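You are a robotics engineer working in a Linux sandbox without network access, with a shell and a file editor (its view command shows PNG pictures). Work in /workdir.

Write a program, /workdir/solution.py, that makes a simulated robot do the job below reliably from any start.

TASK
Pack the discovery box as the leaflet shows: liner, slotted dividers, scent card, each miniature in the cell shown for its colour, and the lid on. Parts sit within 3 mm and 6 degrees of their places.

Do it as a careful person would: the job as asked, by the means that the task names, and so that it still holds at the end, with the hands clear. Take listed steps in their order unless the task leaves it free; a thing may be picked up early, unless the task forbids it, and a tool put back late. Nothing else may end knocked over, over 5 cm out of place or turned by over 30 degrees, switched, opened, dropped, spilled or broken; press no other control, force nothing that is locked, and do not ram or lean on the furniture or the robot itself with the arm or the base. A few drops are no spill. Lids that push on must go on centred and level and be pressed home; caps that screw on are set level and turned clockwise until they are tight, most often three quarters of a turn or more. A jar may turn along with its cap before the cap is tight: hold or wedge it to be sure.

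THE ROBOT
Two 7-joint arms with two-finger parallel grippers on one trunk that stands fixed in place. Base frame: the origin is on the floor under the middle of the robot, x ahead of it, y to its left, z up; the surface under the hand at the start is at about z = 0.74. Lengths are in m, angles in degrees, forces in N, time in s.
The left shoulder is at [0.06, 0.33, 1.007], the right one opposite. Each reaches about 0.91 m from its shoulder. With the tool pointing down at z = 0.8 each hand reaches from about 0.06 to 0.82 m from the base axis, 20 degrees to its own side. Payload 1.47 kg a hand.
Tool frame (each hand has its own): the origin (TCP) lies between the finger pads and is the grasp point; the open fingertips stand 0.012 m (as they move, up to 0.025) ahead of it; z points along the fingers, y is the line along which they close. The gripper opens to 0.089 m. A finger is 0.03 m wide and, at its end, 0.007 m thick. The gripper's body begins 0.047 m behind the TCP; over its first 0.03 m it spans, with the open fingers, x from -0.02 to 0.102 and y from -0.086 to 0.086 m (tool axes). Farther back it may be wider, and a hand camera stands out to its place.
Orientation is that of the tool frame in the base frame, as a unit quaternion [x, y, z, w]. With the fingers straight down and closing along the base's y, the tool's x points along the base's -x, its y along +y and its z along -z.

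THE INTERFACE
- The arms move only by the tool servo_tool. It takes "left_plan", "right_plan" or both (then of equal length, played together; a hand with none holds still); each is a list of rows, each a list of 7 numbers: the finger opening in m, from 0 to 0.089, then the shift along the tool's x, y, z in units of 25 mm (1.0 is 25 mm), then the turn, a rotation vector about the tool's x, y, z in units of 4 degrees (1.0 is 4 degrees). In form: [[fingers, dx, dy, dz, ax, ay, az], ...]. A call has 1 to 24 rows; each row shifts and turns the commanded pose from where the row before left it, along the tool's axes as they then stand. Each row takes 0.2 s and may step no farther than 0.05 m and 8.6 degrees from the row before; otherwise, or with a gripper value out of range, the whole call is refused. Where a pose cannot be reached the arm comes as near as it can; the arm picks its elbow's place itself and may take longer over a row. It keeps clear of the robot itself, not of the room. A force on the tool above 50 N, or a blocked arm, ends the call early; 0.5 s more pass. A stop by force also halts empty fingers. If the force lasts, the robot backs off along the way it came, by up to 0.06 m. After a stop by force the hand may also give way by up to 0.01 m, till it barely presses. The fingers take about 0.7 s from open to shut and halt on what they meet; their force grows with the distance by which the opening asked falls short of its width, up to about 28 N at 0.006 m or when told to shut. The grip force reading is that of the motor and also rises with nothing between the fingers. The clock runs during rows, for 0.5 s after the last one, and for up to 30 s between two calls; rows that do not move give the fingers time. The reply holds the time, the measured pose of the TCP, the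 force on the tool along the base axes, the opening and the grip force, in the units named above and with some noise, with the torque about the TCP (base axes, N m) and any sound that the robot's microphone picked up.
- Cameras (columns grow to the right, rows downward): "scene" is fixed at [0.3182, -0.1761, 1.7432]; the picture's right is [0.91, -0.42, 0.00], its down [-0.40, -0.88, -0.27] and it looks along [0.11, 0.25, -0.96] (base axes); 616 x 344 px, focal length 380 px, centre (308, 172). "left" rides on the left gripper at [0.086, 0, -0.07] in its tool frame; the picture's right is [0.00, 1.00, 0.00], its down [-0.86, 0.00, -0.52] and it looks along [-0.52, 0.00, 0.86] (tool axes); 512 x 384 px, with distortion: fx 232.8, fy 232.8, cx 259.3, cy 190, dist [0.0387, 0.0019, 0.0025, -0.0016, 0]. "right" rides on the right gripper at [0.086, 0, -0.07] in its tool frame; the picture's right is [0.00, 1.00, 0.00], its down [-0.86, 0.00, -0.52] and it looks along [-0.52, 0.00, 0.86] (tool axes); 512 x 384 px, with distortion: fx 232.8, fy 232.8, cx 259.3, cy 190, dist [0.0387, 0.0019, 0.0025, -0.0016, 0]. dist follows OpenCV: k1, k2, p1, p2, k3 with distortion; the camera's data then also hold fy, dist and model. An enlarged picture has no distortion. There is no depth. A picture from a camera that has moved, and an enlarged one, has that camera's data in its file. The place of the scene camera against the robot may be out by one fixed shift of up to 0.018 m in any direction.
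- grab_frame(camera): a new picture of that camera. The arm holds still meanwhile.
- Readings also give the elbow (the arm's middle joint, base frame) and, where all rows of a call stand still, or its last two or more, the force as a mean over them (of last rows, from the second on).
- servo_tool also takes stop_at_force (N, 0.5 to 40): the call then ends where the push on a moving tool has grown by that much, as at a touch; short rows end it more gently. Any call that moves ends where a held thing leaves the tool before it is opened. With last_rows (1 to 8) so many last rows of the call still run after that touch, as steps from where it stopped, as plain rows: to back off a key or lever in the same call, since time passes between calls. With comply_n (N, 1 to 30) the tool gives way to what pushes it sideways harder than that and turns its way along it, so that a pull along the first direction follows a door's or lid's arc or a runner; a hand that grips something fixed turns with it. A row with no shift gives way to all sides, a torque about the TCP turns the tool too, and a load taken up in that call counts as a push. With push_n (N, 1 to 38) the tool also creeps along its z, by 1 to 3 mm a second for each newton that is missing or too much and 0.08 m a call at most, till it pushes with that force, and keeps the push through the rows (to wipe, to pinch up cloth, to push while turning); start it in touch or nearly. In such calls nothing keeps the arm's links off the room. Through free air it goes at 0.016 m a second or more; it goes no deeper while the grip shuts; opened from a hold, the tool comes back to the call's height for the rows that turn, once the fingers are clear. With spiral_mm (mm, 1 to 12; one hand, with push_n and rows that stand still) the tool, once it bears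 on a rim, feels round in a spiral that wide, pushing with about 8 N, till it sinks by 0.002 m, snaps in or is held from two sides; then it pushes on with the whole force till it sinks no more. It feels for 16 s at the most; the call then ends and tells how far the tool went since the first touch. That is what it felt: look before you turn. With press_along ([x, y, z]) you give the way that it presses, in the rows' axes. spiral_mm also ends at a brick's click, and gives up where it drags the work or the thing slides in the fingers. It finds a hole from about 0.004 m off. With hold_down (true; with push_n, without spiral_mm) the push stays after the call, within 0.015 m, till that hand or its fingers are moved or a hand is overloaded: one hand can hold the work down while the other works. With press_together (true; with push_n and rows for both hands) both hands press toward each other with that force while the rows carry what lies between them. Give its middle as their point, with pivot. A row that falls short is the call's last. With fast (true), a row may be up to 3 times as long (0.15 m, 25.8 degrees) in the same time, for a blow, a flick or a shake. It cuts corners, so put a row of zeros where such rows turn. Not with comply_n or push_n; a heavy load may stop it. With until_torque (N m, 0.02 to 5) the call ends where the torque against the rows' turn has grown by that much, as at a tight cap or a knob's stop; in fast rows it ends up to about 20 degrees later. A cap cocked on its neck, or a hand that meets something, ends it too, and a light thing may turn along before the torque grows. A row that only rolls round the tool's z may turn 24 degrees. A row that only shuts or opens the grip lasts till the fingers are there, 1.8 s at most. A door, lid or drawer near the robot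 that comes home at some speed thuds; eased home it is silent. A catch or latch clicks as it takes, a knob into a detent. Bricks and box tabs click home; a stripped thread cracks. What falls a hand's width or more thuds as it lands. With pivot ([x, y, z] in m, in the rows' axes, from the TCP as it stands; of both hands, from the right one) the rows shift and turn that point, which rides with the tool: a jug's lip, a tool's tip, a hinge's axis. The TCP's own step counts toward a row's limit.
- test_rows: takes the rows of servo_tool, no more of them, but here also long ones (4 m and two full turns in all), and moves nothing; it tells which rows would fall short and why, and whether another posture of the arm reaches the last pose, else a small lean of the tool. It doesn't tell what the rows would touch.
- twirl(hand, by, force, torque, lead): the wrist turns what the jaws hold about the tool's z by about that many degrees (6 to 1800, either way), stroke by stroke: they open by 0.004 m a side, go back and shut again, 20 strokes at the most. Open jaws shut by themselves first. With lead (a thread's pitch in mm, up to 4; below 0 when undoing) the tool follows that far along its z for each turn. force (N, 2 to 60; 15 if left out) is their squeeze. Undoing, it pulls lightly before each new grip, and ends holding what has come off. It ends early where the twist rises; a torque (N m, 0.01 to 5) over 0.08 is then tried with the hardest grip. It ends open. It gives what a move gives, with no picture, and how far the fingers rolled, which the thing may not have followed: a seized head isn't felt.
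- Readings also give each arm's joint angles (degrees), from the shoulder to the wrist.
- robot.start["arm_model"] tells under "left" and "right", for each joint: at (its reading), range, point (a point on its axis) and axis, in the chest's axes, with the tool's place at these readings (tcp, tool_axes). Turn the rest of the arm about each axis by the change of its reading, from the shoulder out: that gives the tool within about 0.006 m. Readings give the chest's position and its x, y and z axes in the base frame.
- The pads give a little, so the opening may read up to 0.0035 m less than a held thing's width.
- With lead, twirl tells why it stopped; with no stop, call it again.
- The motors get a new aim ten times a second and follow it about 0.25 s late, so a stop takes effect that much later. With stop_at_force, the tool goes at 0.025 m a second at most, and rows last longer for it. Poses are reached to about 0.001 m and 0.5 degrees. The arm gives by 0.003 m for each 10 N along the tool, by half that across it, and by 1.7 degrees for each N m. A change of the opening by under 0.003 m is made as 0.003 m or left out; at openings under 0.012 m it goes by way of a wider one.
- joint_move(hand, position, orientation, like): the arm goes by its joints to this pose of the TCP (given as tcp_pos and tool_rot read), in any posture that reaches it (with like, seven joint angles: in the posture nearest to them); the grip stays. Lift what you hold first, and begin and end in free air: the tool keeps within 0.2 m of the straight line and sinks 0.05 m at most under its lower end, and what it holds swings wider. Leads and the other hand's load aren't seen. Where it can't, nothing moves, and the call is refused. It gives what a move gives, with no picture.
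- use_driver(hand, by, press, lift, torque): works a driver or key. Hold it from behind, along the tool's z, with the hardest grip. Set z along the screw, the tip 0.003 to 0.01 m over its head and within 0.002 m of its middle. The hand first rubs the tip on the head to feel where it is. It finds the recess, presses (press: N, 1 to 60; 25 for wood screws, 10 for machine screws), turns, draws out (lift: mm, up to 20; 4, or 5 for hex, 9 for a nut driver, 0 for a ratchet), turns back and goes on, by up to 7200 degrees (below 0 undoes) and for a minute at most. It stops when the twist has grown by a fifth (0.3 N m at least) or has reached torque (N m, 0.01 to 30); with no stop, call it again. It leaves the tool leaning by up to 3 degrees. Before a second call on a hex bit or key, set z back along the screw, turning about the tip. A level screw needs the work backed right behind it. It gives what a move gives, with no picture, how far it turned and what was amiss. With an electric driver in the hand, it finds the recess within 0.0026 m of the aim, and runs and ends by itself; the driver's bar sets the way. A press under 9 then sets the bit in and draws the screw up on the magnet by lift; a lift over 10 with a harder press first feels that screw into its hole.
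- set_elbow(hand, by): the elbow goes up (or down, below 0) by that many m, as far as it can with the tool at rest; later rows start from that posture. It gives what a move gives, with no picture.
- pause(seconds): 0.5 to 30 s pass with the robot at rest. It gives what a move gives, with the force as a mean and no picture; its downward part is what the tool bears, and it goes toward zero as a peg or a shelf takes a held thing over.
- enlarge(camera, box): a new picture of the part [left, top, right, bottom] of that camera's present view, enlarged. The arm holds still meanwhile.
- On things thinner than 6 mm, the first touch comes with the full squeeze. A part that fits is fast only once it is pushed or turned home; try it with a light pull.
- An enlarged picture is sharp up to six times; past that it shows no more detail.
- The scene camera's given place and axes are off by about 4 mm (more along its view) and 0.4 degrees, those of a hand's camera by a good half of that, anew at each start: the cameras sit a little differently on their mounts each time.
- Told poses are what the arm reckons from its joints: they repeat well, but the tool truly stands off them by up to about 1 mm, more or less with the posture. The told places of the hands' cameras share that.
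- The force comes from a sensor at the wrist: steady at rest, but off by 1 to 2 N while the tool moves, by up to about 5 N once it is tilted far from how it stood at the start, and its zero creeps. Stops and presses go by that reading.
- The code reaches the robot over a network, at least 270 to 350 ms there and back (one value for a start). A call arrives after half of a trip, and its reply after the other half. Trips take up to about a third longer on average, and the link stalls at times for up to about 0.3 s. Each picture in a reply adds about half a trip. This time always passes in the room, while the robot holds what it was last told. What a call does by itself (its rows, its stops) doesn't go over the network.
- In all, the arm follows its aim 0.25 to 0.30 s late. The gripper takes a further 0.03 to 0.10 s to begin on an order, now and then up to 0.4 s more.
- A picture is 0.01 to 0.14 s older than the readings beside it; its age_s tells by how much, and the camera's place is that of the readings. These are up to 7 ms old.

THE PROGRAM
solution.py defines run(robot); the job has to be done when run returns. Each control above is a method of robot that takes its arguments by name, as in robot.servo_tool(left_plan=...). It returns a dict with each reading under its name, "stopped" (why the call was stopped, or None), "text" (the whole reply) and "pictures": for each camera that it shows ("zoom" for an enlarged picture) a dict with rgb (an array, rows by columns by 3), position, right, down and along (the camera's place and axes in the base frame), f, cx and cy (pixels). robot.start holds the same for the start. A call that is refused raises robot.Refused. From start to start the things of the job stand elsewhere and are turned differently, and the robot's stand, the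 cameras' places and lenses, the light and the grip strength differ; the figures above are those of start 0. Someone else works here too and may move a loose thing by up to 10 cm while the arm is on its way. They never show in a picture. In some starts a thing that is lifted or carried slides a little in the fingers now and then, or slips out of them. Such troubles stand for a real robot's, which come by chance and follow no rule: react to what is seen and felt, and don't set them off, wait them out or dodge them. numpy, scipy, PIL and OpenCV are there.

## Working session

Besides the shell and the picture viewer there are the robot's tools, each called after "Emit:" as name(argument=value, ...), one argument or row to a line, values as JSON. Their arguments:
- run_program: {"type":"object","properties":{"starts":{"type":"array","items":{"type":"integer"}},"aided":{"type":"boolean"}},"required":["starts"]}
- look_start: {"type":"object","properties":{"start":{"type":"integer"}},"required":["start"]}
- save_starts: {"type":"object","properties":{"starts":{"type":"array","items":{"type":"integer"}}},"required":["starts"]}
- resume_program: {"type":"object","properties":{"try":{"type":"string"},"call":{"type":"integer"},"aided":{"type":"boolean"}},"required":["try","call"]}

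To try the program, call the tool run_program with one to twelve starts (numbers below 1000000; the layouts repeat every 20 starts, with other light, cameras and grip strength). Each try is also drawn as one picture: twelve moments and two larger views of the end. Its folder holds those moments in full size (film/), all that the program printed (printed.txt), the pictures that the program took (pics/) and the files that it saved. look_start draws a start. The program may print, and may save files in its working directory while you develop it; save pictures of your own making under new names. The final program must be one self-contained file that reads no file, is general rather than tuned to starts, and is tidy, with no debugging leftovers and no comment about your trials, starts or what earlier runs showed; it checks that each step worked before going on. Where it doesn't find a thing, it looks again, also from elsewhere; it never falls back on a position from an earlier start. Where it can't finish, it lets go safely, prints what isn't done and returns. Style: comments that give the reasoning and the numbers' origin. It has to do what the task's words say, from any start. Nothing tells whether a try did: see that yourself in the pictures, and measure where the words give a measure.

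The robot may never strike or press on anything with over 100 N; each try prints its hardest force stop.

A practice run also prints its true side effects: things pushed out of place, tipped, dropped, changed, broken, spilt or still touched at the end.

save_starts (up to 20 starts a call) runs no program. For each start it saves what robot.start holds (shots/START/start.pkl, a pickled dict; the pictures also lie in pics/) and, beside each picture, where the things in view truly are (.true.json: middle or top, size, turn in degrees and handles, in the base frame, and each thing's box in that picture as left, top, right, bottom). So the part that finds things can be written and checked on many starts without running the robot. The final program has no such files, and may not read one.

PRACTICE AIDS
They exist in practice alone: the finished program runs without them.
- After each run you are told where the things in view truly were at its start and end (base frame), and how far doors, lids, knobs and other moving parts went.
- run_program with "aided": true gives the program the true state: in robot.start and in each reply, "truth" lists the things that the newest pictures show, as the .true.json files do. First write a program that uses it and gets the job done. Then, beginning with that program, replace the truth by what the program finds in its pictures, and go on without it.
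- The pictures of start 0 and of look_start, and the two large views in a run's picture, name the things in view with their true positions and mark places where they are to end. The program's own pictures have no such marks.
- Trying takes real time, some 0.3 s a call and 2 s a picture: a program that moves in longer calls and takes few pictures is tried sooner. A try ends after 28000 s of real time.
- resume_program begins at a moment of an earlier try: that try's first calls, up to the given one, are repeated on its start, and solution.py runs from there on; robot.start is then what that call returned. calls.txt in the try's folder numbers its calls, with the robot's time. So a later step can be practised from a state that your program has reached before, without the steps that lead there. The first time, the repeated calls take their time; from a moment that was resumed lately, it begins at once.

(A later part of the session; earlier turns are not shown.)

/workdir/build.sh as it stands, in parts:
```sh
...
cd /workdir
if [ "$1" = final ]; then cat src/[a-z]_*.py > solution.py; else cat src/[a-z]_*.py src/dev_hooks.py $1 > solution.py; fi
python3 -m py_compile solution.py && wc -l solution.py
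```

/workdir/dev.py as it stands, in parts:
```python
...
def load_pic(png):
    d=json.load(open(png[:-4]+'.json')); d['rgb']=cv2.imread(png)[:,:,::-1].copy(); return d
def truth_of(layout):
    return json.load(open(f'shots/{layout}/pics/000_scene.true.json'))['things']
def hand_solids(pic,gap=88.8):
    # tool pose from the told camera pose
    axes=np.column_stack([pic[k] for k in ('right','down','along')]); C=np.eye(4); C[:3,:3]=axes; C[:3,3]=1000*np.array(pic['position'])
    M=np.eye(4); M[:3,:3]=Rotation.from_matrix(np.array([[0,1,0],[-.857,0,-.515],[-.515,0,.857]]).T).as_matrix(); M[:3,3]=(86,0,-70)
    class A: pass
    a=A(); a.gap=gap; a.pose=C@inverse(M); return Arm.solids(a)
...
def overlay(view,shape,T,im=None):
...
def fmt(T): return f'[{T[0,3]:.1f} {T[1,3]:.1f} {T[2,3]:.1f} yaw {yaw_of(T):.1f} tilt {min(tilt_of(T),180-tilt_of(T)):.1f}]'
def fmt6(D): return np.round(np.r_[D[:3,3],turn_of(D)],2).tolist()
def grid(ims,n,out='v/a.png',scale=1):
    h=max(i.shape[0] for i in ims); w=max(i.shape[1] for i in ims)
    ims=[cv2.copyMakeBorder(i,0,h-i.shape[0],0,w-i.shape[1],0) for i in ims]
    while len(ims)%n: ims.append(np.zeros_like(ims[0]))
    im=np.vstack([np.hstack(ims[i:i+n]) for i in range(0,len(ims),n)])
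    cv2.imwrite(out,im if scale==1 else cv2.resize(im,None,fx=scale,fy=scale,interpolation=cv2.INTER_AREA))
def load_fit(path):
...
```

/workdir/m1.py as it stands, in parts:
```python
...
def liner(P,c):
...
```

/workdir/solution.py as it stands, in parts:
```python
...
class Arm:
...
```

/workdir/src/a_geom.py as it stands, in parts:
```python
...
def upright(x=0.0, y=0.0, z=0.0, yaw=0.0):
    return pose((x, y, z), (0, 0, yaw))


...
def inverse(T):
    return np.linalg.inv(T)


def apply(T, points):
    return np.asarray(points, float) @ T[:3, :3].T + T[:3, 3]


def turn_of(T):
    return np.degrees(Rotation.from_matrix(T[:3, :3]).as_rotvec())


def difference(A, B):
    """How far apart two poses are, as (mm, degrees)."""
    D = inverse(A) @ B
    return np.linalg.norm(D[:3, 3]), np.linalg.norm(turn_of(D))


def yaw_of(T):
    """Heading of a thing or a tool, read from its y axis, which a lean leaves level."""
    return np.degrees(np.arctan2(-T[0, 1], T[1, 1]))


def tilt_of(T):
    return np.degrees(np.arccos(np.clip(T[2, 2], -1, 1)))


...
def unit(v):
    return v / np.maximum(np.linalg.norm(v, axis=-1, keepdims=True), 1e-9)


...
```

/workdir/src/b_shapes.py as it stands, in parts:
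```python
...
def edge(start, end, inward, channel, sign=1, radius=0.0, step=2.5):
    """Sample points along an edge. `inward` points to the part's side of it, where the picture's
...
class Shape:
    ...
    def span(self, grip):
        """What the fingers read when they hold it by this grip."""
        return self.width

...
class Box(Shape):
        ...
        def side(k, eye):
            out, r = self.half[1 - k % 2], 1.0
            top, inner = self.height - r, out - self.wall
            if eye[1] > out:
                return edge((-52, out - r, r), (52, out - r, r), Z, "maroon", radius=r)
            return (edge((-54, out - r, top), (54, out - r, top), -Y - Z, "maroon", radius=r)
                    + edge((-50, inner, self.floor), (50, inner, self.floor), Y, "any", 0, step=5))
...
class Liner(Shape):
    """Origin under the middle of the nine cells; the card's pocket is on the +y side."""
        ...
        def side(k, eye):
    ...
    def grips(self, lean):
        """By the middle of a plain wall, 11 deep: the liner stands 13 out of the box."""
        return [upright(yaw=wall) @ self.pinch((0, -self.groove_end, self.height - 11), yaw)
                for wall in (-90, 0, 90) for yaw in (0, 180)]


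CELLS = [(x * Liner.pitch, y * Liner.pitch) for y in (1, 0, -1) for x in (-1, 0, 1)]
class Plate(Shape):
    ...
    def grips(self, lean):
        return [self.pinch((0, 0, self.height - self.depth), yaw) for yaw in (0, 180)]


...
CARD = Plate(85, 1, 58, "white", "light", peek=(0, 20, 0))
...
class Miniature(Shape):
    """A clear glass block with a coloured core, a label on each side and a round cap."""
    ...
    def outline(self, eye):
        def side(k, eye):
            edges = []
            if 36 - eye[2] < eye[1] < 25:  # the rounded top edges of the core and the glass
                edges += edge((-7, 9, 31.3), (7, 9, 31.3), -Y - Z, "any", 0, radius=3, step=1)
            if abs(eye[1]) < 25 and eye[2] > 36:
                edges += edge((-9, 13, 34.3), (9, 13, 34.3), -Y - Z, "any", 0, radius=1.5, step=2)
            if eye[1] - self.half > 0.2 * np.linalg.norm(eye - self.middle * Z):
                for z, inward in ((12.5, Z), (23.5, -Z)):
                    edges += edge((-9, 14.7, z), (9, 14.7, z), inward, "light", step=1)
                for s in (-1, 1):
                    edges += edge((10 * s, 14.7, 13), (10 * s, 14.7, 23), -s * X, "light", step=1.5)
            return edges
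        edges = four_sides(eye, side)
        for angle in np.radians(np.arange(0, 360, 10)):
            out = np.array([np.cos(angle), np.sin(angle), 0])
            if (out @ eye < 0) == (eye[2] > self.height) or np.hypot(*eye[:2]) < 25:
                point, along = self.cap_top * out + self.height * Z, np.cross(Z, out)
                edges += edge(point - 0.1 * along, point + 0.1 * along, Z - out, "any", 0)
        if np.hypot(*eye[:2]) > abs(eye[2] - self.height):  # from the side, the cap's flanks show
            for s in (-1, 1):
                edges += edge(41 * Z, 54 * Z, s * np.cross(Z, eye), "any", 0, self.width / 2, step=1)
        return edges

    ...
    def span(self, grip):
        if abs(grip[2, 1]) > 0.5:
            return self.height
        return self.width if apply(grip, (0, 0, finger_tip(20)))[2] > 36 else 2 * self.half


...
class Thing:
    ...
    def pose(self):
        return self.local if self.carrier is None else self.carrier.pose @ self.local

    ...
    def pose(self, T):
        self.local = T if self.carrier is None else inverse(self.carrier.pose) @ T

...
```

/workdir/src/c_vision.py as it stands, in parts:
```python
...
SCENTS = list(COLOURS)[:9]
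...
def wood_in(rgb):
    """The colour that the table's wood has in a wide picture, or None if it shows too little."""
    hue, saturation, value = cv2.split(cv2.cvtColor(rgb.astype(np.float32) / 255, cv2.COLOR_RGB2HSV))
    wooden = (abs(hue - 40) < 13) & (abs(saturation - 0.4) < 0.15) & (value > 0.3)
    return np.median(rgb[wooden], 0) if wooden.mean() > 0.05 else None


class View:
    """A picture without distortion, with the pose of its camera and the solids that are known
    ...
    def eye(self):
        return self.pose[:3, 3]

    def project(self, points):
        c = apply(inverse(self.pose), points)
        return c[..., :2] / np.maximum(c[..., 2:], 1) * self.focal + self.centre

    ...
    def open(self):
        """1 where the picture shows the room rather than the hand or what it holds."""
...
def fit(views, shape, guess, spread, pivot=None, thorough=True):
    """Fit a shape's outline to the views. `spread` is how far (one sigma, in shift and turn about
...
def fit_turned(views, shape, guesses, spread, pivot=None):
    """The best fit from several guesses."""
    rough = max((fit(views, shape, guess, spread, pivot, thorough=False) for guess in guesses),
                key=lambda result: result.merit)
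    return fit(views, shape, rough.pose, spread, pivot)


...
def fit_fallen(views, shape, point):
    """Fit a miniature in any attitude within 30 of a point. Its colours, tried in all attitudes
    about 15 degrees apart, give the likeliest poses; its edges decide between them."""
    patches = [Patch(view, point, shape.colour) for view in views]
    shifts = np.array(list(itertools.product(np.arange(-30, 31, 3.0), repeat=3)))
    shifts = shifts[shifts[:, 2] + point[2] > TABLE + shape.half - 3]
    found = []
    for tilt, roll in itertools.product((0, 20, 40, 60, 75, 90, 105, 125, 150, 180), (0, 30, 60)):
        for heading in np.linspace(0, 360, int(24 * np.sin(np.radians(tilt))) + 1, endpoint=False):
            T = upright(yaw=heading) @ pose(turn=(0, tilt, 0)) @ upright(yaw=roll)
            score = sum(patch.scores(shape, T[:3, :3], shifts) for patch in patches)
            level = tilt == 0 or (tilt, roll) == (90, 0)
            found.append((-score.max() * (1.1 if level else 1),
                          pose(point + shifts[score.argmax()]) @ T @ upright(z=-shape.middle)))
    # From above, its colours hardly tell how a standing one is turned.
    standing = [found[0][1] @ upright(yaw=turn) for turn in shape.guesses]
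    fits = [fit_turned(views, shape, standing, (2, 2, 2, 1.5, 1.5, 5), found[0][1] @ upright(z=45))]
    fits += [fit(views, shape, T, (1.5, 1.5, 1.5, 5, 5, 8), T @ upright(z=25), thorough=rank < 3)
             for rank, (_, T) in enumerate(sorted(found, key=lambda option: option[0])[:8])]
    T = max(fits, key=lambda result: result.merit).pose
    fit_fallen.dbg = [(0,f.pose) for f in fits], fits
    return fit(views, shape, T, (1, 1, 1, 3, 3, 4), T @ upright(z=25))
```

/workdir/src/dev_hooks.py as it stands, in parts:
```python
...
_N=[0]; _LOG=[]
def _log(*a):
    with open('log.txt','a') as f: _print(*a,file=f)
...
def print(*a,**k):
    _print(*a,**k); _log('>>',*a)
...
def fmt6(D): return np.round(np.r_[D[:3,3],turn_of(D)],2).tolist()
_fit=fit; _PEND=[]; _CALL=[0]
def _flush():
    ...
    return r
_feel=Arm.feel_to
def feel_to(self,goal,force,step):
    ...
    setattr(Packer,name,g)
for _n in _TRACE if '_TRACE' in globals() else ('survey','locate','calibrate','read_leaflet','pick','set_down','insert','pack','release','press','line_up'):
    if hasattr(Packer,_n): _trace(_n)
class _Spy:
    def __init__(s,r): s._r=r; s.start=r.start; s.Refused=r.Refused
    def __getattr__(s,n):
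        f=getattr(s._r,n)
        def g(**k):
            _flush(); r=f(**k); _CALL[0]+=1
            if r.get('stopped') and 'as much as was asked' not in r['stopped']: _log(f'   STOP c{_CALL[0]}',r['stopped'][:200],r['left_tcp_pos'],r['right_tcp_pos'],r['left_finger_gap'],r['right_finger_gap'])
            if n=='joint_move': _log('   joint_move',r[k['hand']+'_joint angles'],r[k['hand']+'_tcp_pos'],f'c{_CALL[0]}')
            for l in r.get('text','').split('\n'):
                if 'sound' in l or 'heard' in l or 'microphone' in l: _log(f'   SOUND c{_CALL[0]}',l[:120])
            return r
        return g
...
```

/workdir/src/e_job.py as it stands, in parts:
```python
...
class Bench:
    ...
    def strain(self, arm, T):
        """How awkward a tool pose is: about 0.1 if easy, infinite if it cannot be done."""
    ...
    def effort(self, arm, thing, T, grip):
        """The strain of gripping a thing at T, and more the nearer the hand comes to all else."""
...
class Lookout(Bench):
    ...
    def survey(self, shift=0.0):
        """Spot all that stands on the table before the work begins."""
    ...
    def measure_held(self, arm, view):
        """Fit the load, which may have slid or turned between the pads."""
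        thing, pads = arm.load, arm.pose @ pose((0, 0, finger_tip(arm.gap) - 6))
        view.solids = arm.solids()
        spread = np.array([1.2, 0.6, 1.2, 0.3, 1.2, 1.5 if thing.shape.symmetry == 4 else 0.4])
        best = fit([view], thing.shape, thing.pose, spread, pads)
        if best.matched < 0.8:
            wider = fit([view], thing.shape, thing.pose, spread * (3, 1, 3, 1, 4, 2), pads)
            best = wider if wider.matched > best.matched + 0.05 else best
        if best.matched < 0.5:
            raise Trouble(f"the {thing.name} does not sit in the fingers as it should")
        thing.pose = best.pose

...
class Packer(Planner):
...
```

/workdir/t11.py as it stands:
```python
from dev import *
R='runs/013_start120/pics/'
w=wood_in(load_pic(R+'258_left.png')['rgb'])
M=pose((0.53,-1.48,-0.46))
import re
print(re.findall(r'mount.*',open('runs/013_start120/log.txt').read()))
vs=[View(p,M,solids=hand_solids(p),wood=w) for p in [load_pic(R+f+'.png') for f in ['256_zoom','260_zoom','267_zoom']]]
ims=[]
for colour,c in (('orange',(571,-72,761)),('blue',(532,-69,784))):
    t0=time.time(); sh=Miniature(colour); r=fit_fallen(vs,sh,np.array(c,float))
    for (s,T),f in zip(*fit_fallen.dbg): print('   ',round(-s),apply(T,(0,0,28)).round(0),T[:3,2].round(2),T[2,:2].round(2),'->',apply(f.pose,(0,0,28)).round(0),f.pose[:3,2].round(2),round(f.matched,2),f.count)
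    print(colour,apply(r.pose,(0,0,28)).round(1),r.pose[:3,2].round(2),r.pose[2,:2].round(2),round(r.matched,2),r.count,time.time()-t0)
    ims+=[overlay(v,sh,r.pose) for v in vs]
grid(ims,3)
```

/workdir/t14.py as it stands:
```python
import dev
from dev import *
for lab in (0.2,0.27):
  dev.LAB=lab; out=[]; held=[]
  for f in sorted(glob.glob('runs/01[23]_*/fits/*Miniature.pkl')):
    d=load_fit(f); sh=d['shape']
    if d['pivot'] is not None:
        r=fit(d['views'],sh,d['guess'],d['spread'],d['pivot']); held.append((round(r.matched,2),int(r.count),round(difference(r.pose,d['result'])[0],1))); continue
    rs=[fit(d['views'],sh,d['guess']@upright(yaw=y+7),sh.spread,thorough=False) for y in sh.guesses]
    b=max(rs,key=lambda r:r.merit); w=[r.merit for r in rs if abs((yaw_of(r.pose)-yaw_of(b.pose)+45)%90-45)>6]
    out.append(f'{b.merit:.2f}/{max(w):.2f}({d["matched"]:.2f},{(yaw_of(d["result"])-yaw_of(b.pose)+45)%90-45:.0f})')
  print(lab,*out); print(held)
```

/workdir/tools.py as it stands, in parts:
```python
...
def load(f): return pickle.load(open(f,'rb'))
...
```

```bash
cd /workdir && cat > t15.py <<'E'
from dev import *
R='runs/013_start120/pics/'
w=wood_in(load_pic(R+'258_left.png')['rgb'])
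M=pose((0.53,-1.48,-0.46))
vs=[View(p,M,solids=hand_solids(p),wood=w) for p in [load_pic(R+f+'.png') for f in ['256_zoom','260_zoom','267_zoom']]]
sh=Miniature('blue'); ims=[]
for v in vs+[vs]:
    v=v if isinstance(v,list) else [v]
    r=fit_turned(v,sh,[upright(533,-72,740.5,y) for y in range(0,90,10)],sh.spread)
    print(fmt(r.pose),r.pose[:3,2].round(2),r.matched,r.count)
    for w in v:
        c=w.project(apply(r.pose,(0,0,28))).astype(int); im=overlay(w,sh,r.pose)
        ims.append(cv2.resize(cv2.copyMakeBorder(im,100,100,100,100,0)[c[1]:c[1]+200,c[0]:c[0]+200],None,fx=2.5,fy=2.5,interpolation=cv2.INTER_CUBIC))
grid(ims,3)
E
python3 t15.py
```

```text
[533.4 -72.6 740.5 yaw 41.1 tilt 1.3] [0.02 0.   1.  ] 0.5402298850574713 87.0
[532.9 -70.8 740.6 yaw 43.5 tilt 0.2] [-0. -0.  1.] 0.5641025641025641 117.0
[531.9 -75.3 740.8 yaw 41.2 tilt 4.4] [0.02 0.07 1.  ] 0.7238805970149254 134.0
[532.0 -74.6 741.3 yaw 43.6 tilt 1.3] [ 0.02 -0.01  1.  ] 0.5104166666666666 96.0
```

View /workdir/v/a.png

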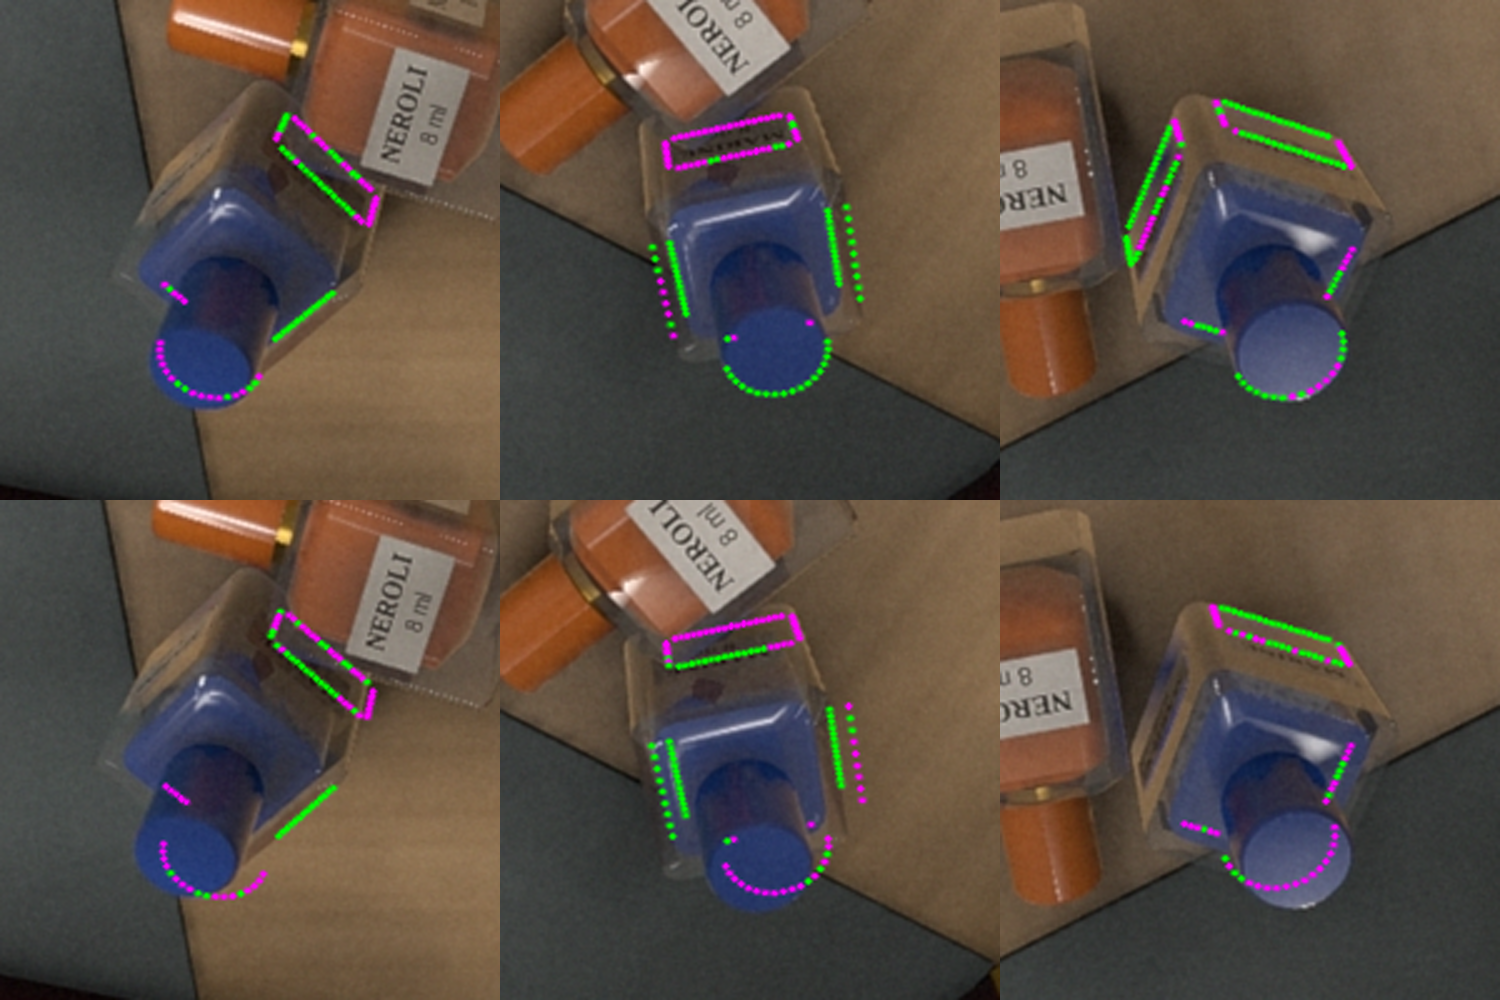

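```bash
cd /workdir && python3 - <<'E'
p='src/b_shapes.py'; s=open(p).read()
s=s.replace('''            if eye[1] - self.half > 0.2 * np.linalg.norm(eye - self.middle * Z):
                for z, inward in ((12.5, Z), (23.5, -Z)):
                    edges += edge((-9, 14.7, z), (9, 14.7, z), inward, "light", step=1)
                for s in (-1, 1):
                    edges += edge((10 * s, 14.7, 13), (10 * s, 14.7, 23), -s * X, "light", step=1.5)
''','''            facing = unit(eye - (0, self.half, self.middle))[1]
            if facing > 0.15:  # the label, which fades when it is seen at a flat angle
                step = max(0.65 / facing, 1)
                for s in (-1, 1):
                    z = self.middle + 5.5 * s
                    edges += edge((-9, 14.7, z), (9, 14.7, z), -s * Z, "light", step=step)
                    edges += edge((10 * s, 14.7, 13), (10 * s, 14.7, 23), -s * X, "light", step=1.5 * step)
''')
s=s.replace("for angle in np.radians(np.arange(0, 360, 10)):","for angle in np.radians(np.arange(0, 360, 6)):")
s=s.replace("if (out @ eye < 0) == (eye[2] > self.height) or np.hypot(*eye[:2]) < 25:","if (out @ eye < 0.3 * np.hypot(*eye[:2])) == (eye[2] > self.height) or np.hypot(*eye[:2]) < 25:")
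open(p,'w').write(s)
E
sed -i 's/for lab in (0.2,0.27):/for lab in (0,):/; s/held.append((round(r.matched,2),int(r.count),round(difference(r.pose,d\[.result.\])\[0\],1)))/held.append(f"{r.matched:.2f}:{difference(r.pose,d[chr(114)+chr(101)+chr(115)+chr(117)+chr(108)+chr(116)])[0]:.1f}")/' t14.py; python3 t14.py; python3 t11.py | grep -v "^  "; python3 t15.py
```

```text
0 0.75/0.54(1.00,-0) 0.80/0.53(1.00,1) 0.72/0.66(1.00,5) 0.79/0.52(1.00,1) 0.75/0.54(0.81,-0) 0.82/0.59(0.98,0) 0.76/0.49(0.99,-2) 0.45/0.45(0.50,38) 0.46/0.42(0.41,-7) 0.53/0.46(0.52,-5) 0.80/0.54(1.00,-0) 0.85/0.55(0.99,0) 0.80/0.55(1.00,1) 0.80/0.56(1.00,-0) 0.79/0.50(1.00,1) 0.80/0.57(1.00,1) 0.82/0.56(0.99,0) 0.76/0.55(0.73,-1) 0.80/0.52(1.00,1) 0.77/0.51(0.89,0) 0.84/0.53(1.00,-0) 0.80/0.57(1.00,0) 0.83/0.52(1.00,-0) 0.82/0.52(1.00,-0) 0.81/0.51(0.98,-0) 0.79/0.52(0.92,-0) 0.81/0.54(1.00,1) 0.77/0.52(1.00,0) 0.83/0.56(0.94,0) 0.80/0.53(1.00,-0) 0.83/0.57(1.00,-0) 0.75/0.55(1.00,-1)
['0.83:0.4', '0.46:5.0', '0.94:0.1', '0.97:0.0', '0.97:0.1', '0.97:0.1', '0.91:0.1', '0.95:0.0', '0.83:0.0', '0.98:0.1', '0.97:0.1', '0.97:0.1', '0.91:0.2', '0.91:0.2', '0.92:0.2', '0.81:0.1', '0.83:0.1', '0.96:0.1', '0.94:0.1', '0.93:0.1', '0.97:0.0', '0.96:0.0']
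['mount [0.9, 0.98, 2.78, -0.04, 0.03, 0.01]', 'mount [0.53, -1.48, -0.46, 0.02, -0.03, -0.0]']
orange [561.9 -90.2 755.3] [ 0.33  0.95 -0.  ] [-1.   -0.02] 0.95 115.66666666666667 8.717694520950317
blue [532.  -70.  768.6] [ 0.03 -0.04  1.  ] [0.   0.05] 0.71 94.0 10.012619733810425
[533.0 -71.0 740.8 yaw 41.9 tilt 0.2] [-0.  0.  1.] 0.6176470588235294 102.0
[533.2 -71.2 740.7 yaw 43.1 tilt 0.4] [-0.01  0.    1.  ] 0.7008547008547008 117.0
[533.4 -70.2 740.5 yaw 37.1 tilt 1.0] [-0.01 -0.01  1.  ] 0.7023809523809523 84.0
[531.3 -69.2 740.7 yaw 43.0 tilt 2.4] [ 0.03 -0.03  1.  ] 0.6947368421052632 95.0
```

```bash
cd /workdir && cat > t16.py <<'E'
from dev import *
fs=sorted(glob.glob('runs/01[23]_*/fits/*Miniature.pkl')); ds=[load_fit(f) for f in fs]
free=[d for d in ds if d['pivot'] is None]; held=[d for d in ds if d['pivot'] is not None]
ims=[]
d=free[2]; sh=d['shape']; r=fit_turned(d['views'],sh,[d['guess']@upright(yaw=y+7) for y in sh.guesses],sh.spread); print(r.matched,r.count,fmt(r.pose),fmt(d['result']))
ims+=[overlay(d['views'][0],sh,T) for T in (r.pose,d['result'])]
for d in held[:2]:
  sh=d['shape']; r=fit(d['views'],sh,d['guess'],d['spread'],d['pivot']); print(d['spread'],r.matched,r.count,fmt6(inverse(d['guess'])@r.pose),fmt6(inverse(d['guess'])@d['result']))
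  ims+=[overlay(d['views'][0],sh,T) for T in (r.pose,d['result'])]
grid(ims,2,scale=1.3)
E
python3 t16.py
```

```text
0.975609756097561 82.0 [767.7 -262.0 740.8 yaw 130.7 tilt 0.2] [769.4 -261.7 740.5 yaw 45.0 tilt 1.9]
[1.2 0.4 1.  0.5 1.5 1.5] 0.8333333333333334 72.0 [-0.27, 0.1, 0.52, -0.07, -0.36, -0.47] [-0.28, -0.3, 0.49, -0.24, -0.38, -0.88]
[3.6 0.4 3.  0.5 4.5 3. ] 0.4626865671641791 67.0 [3.3, 0.14, 1.07, 0.09, -3.54, -0.69] [-1.7, 0.31, 0.41, 0.4, 1.36, -3.69]
```

View /workdir/v/a.png

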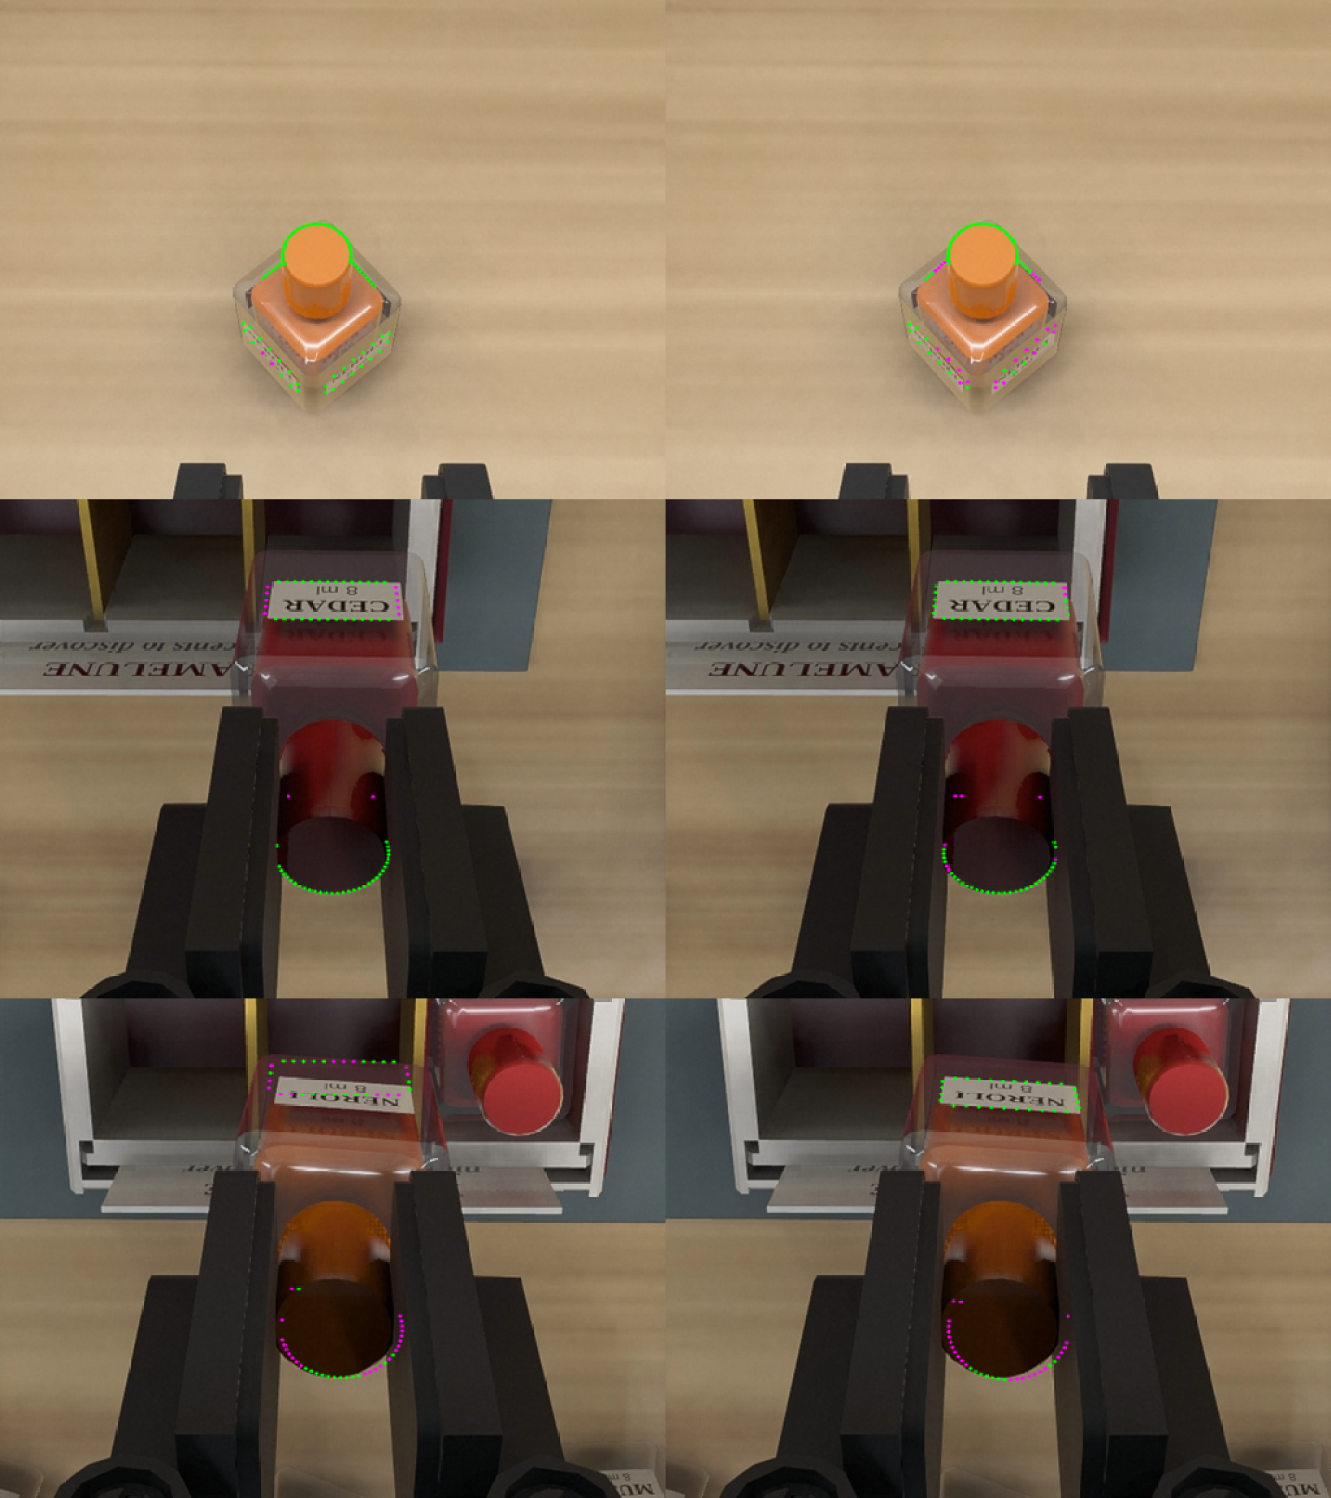

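```bash
cd /workdir && sed -i 's/-s \* X, "light", step=1.5 \* step)/-s * X, "light", step=0.7 * step)/' src/b_shapes.py && sed -i 's/1.2, 1.5 if thing.shape.symmetry == 4 else 0.4\])/1.2, 2.5 if thing.shape.symmetry == 4 else 0.4])/' src/e_job.py && cat > t14.py <<'E'
import dev
from dev import *
out=[]; held=[]
for f in sorted(glob.glob(sys.argv[1])):
    d=load_fit(f); sh=d['shape']
    if d['pivot'] is not None:
        r=fit(d['views'],sh,d['guess'],(1.2,.6,1.2,.3,1.2,2.5),d['pivot']); D=inverse(d['result'])@r.pose; held.append(f'{r.matched:.2f}:{np.hypot(*D[:2,3]):.1f}:{turn_of(D)[2]:.0f}'); continue
    rs=[fit(d['views'],sh,d['guess']@upright(yaw=y+7),sh.spread,thorough=False) for y in sh.guesses]
    b=max(rs,key=lambda r:r.merit); w=[r.merit for r in rs if abs((yaw_of(r.pose)-yaw_of(b.pose)+45)%90-45)>6]
    out.append(f'{b.merit:.2f}/{max(w):.2f}({(yaw_of(d["result"])-yaw_of(b.pose)+45)%90-45:.0f})')
print(*out); print(*held)
E
python3 t14.py 'runs/01[23]_*/fits/*Miniature.pkl'; python3 t11.py | grep -v "^  "
```

```text
0.76/0.49(-0) 0.72/0.54(-1) 0.81/0.54(4) 0.81/0.58(0) 0.75/0.53(-0) 0.83/0.55(-0) 0.78/0.50(-2) 0.46/0.45(1) 0.52/0.41(-6) 0.50/0.44(-5) 0.82/0.50(-0) 0.86/0.56(0) 0.81/0.53(1) 0.82/0.57(0) 0.81/0.51(-0) 0.81/0.55(1) 0.82/0.53(-0) 0.76/0.65(-2) 0.81/0.53(1) 0.79/0.54(-0) 0.85/0.54(-0) 0.81/0.56(0) 0.84/0.55(-0) 0.84/0.54(-0) 0.82/0.52(0) 0.79/0.50(0) 0.82/0.53(1) 0.78/0.52(-1) 0.80/0.55(0) 0.81/0.53(-0) 0.84/0.55(-0) 0.76/0.52(1)
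0.94:0.3:-1 0.57:0.7:3 0.98:0.1:-0 0.98:0.1:-0 0.97:0.1:0 0.98:0.1:-0 0.98:0.1:1 0.98:0.1:0 0.84:0.0:-0 0.98:0.1:-0 0.99:0.1:-0 0.96:0.2:0 0.97:0.3:1 0.98:0.1:1 0.85:0.2:0 0.84:0.1:-0 0.85:0.1:0 0.96:0.1:0 0.95:0.1:0 0.94:0.1:0 0.98:0.1:0 0.96:0.0:-0
['mount [0.9, 0.98, 2.78, -0.04, 0.03, 0.01]', 'mount [0.53, -1.48, -0.46, 0.02, -0.03, -0.0]']
orange [561.9 -90.2 755.3] [ 0.32  0.95 -0.  ] [-1.   -0.02] 0.96 134.33333333333334 8.950655221939087
blue [530.8 -68.8 768.6] [ 0.08 -0.08  0.99] [-0.11 -0.  ] 0.67 100.33333333333333 10.65929102897644
```

```bash
cd /workdir && python3 - <<'E'
p='src/c_vision.py'; s=open(p).read()
s=s.replace('''    T = max(fits, key=lambda result: result.merit).pose
    fit_fallen.dbg = [(0,f.pose) for f in fits], fits
    return fit(views, shape, T, (1, 1, 1, 3, 3, 4), T @ upright(z=25))
''','''    best = max(fits[1:], key=lambda result: result.merit)
    best = fit(views, shape, best.pose, (1, 1, 1, 3, 3, 4), best.pose @ upright(z=25))
    return best if best.merit > fits[0].merit + 0.05 else fits[0]
''')
open(p,'w').write(s)
p='src/dev_hooks.py'; s=open(p).read()
a=s.index('_fit=fit;'); b=s.index('_feel=Arm.feel_to')
s=s[:a]+'''_CALL=[0]; _DEPTH=[0]; _TRUTH=[None]
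def _flush(): pass
def _save(kind,r,views,shape,guess,spread,pivot,note=''):
    _N[0]+=1; nm=type(shape).__name__; pv=guess if pivot is None else pivot
    if r.pose is None: return
    _log(f'   {kind}{_N[0]:03d} {nm} m={r.matched:.2f} n={r.count:.0f} {fmt(r.pose)} d={fmt6(inverse(pv)@r.pose@inverse(guess)@pv)} {note}')
    os.makedirs('fits',exist_ok=True)
    if kind=='fallen': nm='Fallen'
    cv2.imwrite(f'fits/{_N[0]:03d}_{nm}.jpg',np.hstack([overlay(v,shape,r.pose) for v in views[-3:]]),[1,88])
    attrs={k:v for k,v in vars(shape).items() if k in('length','colour')}; attrs['n']=len(getattr(shape,'plates',[]))
    pickle.dump(dict(views=[dict(rgb=cv2.imencode('.jpg',v.rgb,[1,97,cv2.IMWRITE_JPEG_SAMPLING_FACTOR,cv2.IMWRITE_JPEG_SAMPLING_FACTOR_444])[1],focal=v.focal,centre=v.centre,told=v.told,pose=v.pose,solids=v.solids,wood=v.wood) for v in views],shape=type(shape).__name__,attrs=attrs,guess=guess,spread=spread,pivot=pivot,result=r.pose,matched=r.matched,truth=_TRUTH[0]),open(f'fits/{_N[0]:03d}_{nm}.pkl','wb'))
def _outer(f,after):
    def g(*a,**k):
        _DEPTH[0]+=1
        try: r=f(*a,**k)
        finally: _DEPTH[0]-=1
        if not _DEPTH[0]: after(r,*a,**k)
        return r
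    return g
def _tr(shape):
    return [f"TRUE {t['centre']} yaw {t['yaw']} tilt {t['tilt']}" for t in (_TRUTH[0] or []) if t['name']==getattr(shape,'colour','')+' miniature']
fit=_outer(fit,lambda r,views,shape,guess,spread,pivot=None,thorough=True:_save('fit',r,views,shape,guess,spread,pivot))
fit_turned=_outer(fit_turned,lambda r,views,shape,guesses,spread,pivot=None:_save('fit',r,views,shape,min(guesses,key=lambda g:difference(g,r.pose)[1]),spread,pivot))
fit_fallen=_outer(fit_fallen,lambda r,views,shape,point:_save('fallen',r,views,shape,pose(point),None,None,f'mid {apply(r.pose,(0,0,28)).round(0)} axis {r.pose[:3,2].round(2)} {_tr(shape)}'))
refine=_outer(refine,lambda r,views,*a,**k:_log(f'   mount m={r.matched:.2f}',fmt6(inverse(views[0].told)@views[0].pose)))
'''+s[b:]
s=s.replace("('survey','locate','calibrate','read_leaflet','pick','set_down','insert','pack','release','press','line_up')","('overview','locate','locate_miniature','examine','calibrate','read_leaflet','pick','set_down','put_aside','pack','press','line_up')")
s=s.replace("_flush(); r=f(**k); _CALL[0]+=1","r=f(**k); _CALL[0]+=1\n            if r.get('truth'): _TRUTH[0]=r['truth']")
s=s.replace("class _Spy:",'''_plan=Packer.plan
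def plan(self,thing,seat):
    t=_time.process_time(); a,g,p=_plan(self,thing,seat)
    _log(f'   plan {a.side} span {thing.shape.span(g)} tool {fmt(thing.pose@g)} effort {self.effort(a,thing,thing.pose,g):.1f} place {fmt(p)} {_time.process_time()-t:.0f}s'); return a,g,p
Packer.plan=plan
_blobs=Packer.blobs
def blobs(self,*a):
    for p in _blobs(self,*a): _log('   blob',p); yield p
Packer.blobs=blobs
class _Spy:''')
open(p,'w').write(s+'\n')
E
cat > t5.py <<'E'
from dev import *
class Rb:
    def __init__(s,l): s.start=pickle.load(open(f'shots/{l}/start.pkl','rb'))
def packer(l):
    P=Packer(Rb(l)); vs=[]
    for i,f in enumerate(sorted(f for f in glob.glob(f'sv/{l}/*.png') if '/000_' not in f)):
        p=load_pic(f)
        if i!=3: vs.append(View(p,solids=hand_solids(p),wood=wood_in(p['rgb'])))
    P.overview=lambda shift=0: vs
    P.missing=P.survey()
    return P
def one(l):
    t0=time.time(); P=packer(l); t1=time.time(); tr={t['name']:t for t in truth_of(l)[::-1]}; bad=P.missing
    for t,n in [(P.box,'discovery box'),(P.liner,'grooved liner')]+[(m,m.name) for m in P.miniatures.values()]:
        c=1000*np.array(tr[n]['centre'])
        if t.local is None or np.linalg.norm(t.pose[:2,3]-c[:2])>9: bad.append(t.name)
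        t.pose=upright(c[0],c[1],740,tr[n]['yaw'])
    seats = [upright(yaw=yaw) @ upright(0, -Liner.offset, Box.floor) for yaw in (0, 180)]
    seats.sort(key=lambda seat: min(P.strain(P.left, P.box.pose @ seat @ upright(0, 56) @ grip) for grip in CARD.grips(0)))
    def pl(t,s):
        try:
            a,g,p=P.plan(t,s); return f'{a.side[0]}{180-tilt_of(t.pose@g):.0f}:{P.effort(a,t,t.pose,g):.1f}'+('' if p is None else f'>({p[0,3]:.0f},{p[1,3]:.0f},{tilt_of(p):.0f})')
        except Trouble: return 'XX'
    out=[pl(P.liner,seats[0])]; P.liner.pose=P.box.pose@seats[0]; P.base=P.liner; h=16.5
    for t,seat in zip(P.plates,(upright(0,h),upright(0,-h),upright(h,0,0,90),upright(-h,0,0,90),upright(0,55.85))): out.append(pl(t,seat)); t.carrier=P.liner; t.local=seat
    out.append('|')
    for c,cell in zip(SCENTS,CELLS): out.append(pl(P.miniatures[c],upright(*cell)))
    out+=['|',pl(P.lid,upright(0,2.9,26.3)),'| lying']
    t2=time.time(); rng=np.random.default_rng(l)
    for c in SCENTS[:2]:
        m=P.miniatures[c]; m.pose=upright(*m.pose[:3,3],rng.uniform(0,360))@m.shape.lying; out.append(pl(m,upright()))
    return ' '.join([str(l),str(bad),*out,f'{t1-t0:.0f}s {t2-t1:.0f}s {time.time()-t2:.0f}s'])
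if __name__=='__main__':
    import multiprocessing as mp
    for r in mp.Pool(os.cpu_count()).imap(one,range(20)): print(r,flush=True)
E
nproc; OMP_NUM_THREADS=1 timeout 550 python3 t5.py
```

```text
2
0 [] l0:0.1 l0:0.5 l0:0.2 l0:0.2 l0:0.2 l0:0.2 | l0:0.1 l0:0.9 l0:0.9 r0:0.0 r10:0.1 l0:0.3 r0:0.0 l0:0.0 l0:1.2 | l0:0.2 | lying r0:0.1>(680,-240,90) r35:0.8>(642,-248,0) 12s 2s 2s
1 [] l0:0.0 l0:0.6 l0:0.0 l0:0.1 l0:0.1 l0:0.1 | r0:0.1 r0:0.0 l0:0.0 r0:0.1 l0:0.0 r0:0.0 r0:0.1 r0:0.0 r0:0.0 | r0:0.0 | lying r55:0.0>(408,-402,0) r35:0.1>(538,-360,0) 12s 1s 2s
2 [] l0:0.3 l0:1.2 l0:0.2 l0:0.2 l0:0.2 l0:0.2 | r48:0.4>(474,-416,0) l0:1.3 l0:0.1 r10:0.1 l0:0.6 r10:0.0 r0:0.1>(556,-110,0) l0:0.5 r0:0.0>(524,-240,0) | l0:0.1 | lying XX r35:3.9>(750,-242,0) 12s 3s 1s
3 [] l0:0.1 l0:1.0 l0:0.2 r0:0.6 l0:0.2 l0:0.2 | r0:0.0 r0:2.2 r0:0.1 r48:0.0>(566,-512,0) r0:0.0 r33:0.1>(566,-512,0) r0:0.1 r0:0.1 r0:0.0 | r0:0.1 | lying r0:0.0>(425,-493,90) XX 12s 3s 0s
4 [] l0:0.4 l0:0.1 l0:0.1 l0:0.1 l0:0.1 l0:0.1 | r0:0.1 r0:0.0 r0:0.1 r0:0.0 r0:0.0 r20:0.2>(634,-472,0) l0:0.0 r0:0.1 r0:0.0 | r0:0.0 | lying r35:0.0>(426,-516,90) r0:0.0>(652,-472,90) 11s 1s 1s
5 [] l0:0.1 l0:0.5 l0:0.3 l0:0.2 l0:0.2 l0:0.2 | r0:0.1 r0:0.0 l0:0.0 l0:2.3 r0:0.0 r0:0.1 l0:0.0 r0:0.0 r0:0.0 | r0:0.1 | lying r35:0.3>(668,-180,0) r35:2.2>(500,-440,0) 11s 1s 1s
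6 [] l0:0.3 l0:1.1 l0:0.2 l0:0.2 l0:0.2 l0:0.2 | r0:0.1 r10:0.2 r0:0.1 r0:0.1 r48:0.2>(528,-350,0) l0:0.0 r0:0.1 l0:0.0 l0:0.1 | r0:0.0 | lying r25:0.0>(546,-350,90) r55:0.3>(454,-356,0) 11s 1s 1s
7 [] l0:0.0 l0:1.5 l0:0.5 l0:0.2 l0:0.2 l0:0.2 | l0:0.0 l0:0.1 r48:0.6>(454,-382,0) r0:1.3 r0:0.0 r0:0.0 l0:0.0 l0:0.2 r48:0.3>(454,-382,0) | r0:0.1 | lying r0:0.9>(560,-370,90) l35:0.6>(551,-277,90) 11s 2s 1s
8 [] l0:0.2 l0:1.1 l0:0.1 l0:0.1 l0:0.1 l0:0.1 | r0:0.1 r0:0.2 l0:0.6 l0:0.1 r0:0.1 r0:0.0 l0:0.0 r0:0.0 r0:0.0 | r0:0.0 | lying r0:0.1>(547,-489,90) r0:0.1>(509,-433,90) 11s 1s 1s
9 [] l0:0.1 l0:1.1 l0:0.1 l0:0.1 l0:0.1 l0:0.2 | l0:0.1 r10:0.0 r10:0.1 l0:2.4 r0:0.0 r10:0.0 l0:0.0 r0:0.1 r0:0.1 | r0:0.1 | lying l35:0.0>(580,-138,90) r35:0.5>(528,-402,0) 11s 2s 1s
10 [] l0:0.1 l0:0.4 l0:0.0 l0:0.1 l0:0.1 l0:0.1 | r0:0.1 r20:0.3>(438,-478,0) r0:0.2 r0:0.1 r0:0.0 r48:0.1>(520,-530,0) r0:0.1 r0:0.3 r10:0.2 | r0:0.1 | lying r35:0.0>(471,-489,90) XX 11s 2s 1s
11 [] l0:0.0 l0:0.5 l0:0.0 l0:0.0 l0:0.0 l0:0.0 | r0:0.0 r48:0.0>(480,-504,0) r0:0.0 r0:0.0 r0:0.5 r0:0.1 r0:0.0 r0:0.0 r0:0.0 | r0:0.2 | lying r55:1.1>(480,-504,0) r55:17.5>(528,-520,0) 11s 2s 1s
12 [] l0:0.0 l0:0.5 l0:0.2 l0:0.1 l0:0.1 l0:0.1 | l20:1.3 l20:1.2 l20:1.0 XX l10:1.1 l10:0.8 l10:0.4 XX XX | l0:0.7 | lying r55:3.5>(454,-416,0) r0:0.2>(503,-397,90) 11s 6s 1s
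13 [] l0:0.1 l0:0.4 l0:0.2 l0:0.2 l0:0.2 l0:0.2 | r0:0.0 r0:0.0 r0:0.1 l0:1.8 r0:0.0 r0:0.0 l0:0.0 r0:0.1 r0:0.0 | r0:0.1 | lying r55:1.2>(392,-446,0) r35:0.0>(438,-446,0) 11s 1s 1s
14 [] l0:40.1 l0:0.5 l0:0.5 l0:0.1 l0:0.2 l0:0.2 | r0:0.1 r0:0.0 l0:0.0 r0:0.0 r0:0.3 r0:0.2 l0:0.2 r0:0.1 r0:0.1 | r0:0.0 | lying r0:0.2>(382,-364,90) r55:0.6>(430,-236,0) 12s 1s 2s
15 [] l0:2.1 l0:0.2 l0:0.2 l0:0.2 l0:0.2 l0:0.2 | r0:0.2 r0:0.0 r0:0.0 r0:0.0 r0:0.0 r0:0.0 r0:0.0 r0:0.3 r0:0.4 | r0:0.0 | lying l35:0.2>(590,214,0) r35:0.1>(468,-498,0) 12s 1s 2s
16 [] l0:0.2 l0:0.1 l0:0.1 l0:0.1 l0:0.1 l0:0.1 | r0:0.1 r0:0.1 l0:0.2 r0:0.1 r0:0.1 r0:0.1 r0:0.0 r10:0.2 r0:0.0 | r0:0.0 | lying r0:0.1>(436,-548,90) r55:0.0>(452,-468,0) 12s 1s 1s
17 [] l0:0.5 l0:0.2 l0:0.2 l0:0.2 l0:0.2 l0:0.2 | r0:0.1 l48:0.0>(398,0,0) l0:0.2 l0:0.3 r0:0.0 r0:0.0 r0:0.0 r0:1.5 r0:0.0 | r0:0.0 | lying r35:0.2>(700,-220,0) XX 12s 2s 1s
18 [] l0:0.1 l0:0.1 l0:0.1 l0:0.1 l0:0.1 l0:0.1 | r0:0.2 r0:2.0 r0:0.0 r0:0.0 r0:0.0 r0:0.6 r0:0.0 r0:0.0 r0:0.1 | r0:0.1 | lying r0:1.0>(600,-442,90) r0:1.5>(613,-497,90) 12s 1s 1s
19 [] l0:0.0 l0:0.1 l0:0.1 l0:0.1 l0:0.2 l0:0.2 | r0:0.0 r0:0.1 r0:0.0 r48:0.0>(428,-362,0) r0:0.0 r0:0.2 l0:0.1 r0:0.0 l0:0.1 | r0:0.1 | lying r35:2.5>(428,-362,0) r0:0.1>(318,-362,90) 11s 2s 2s
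```

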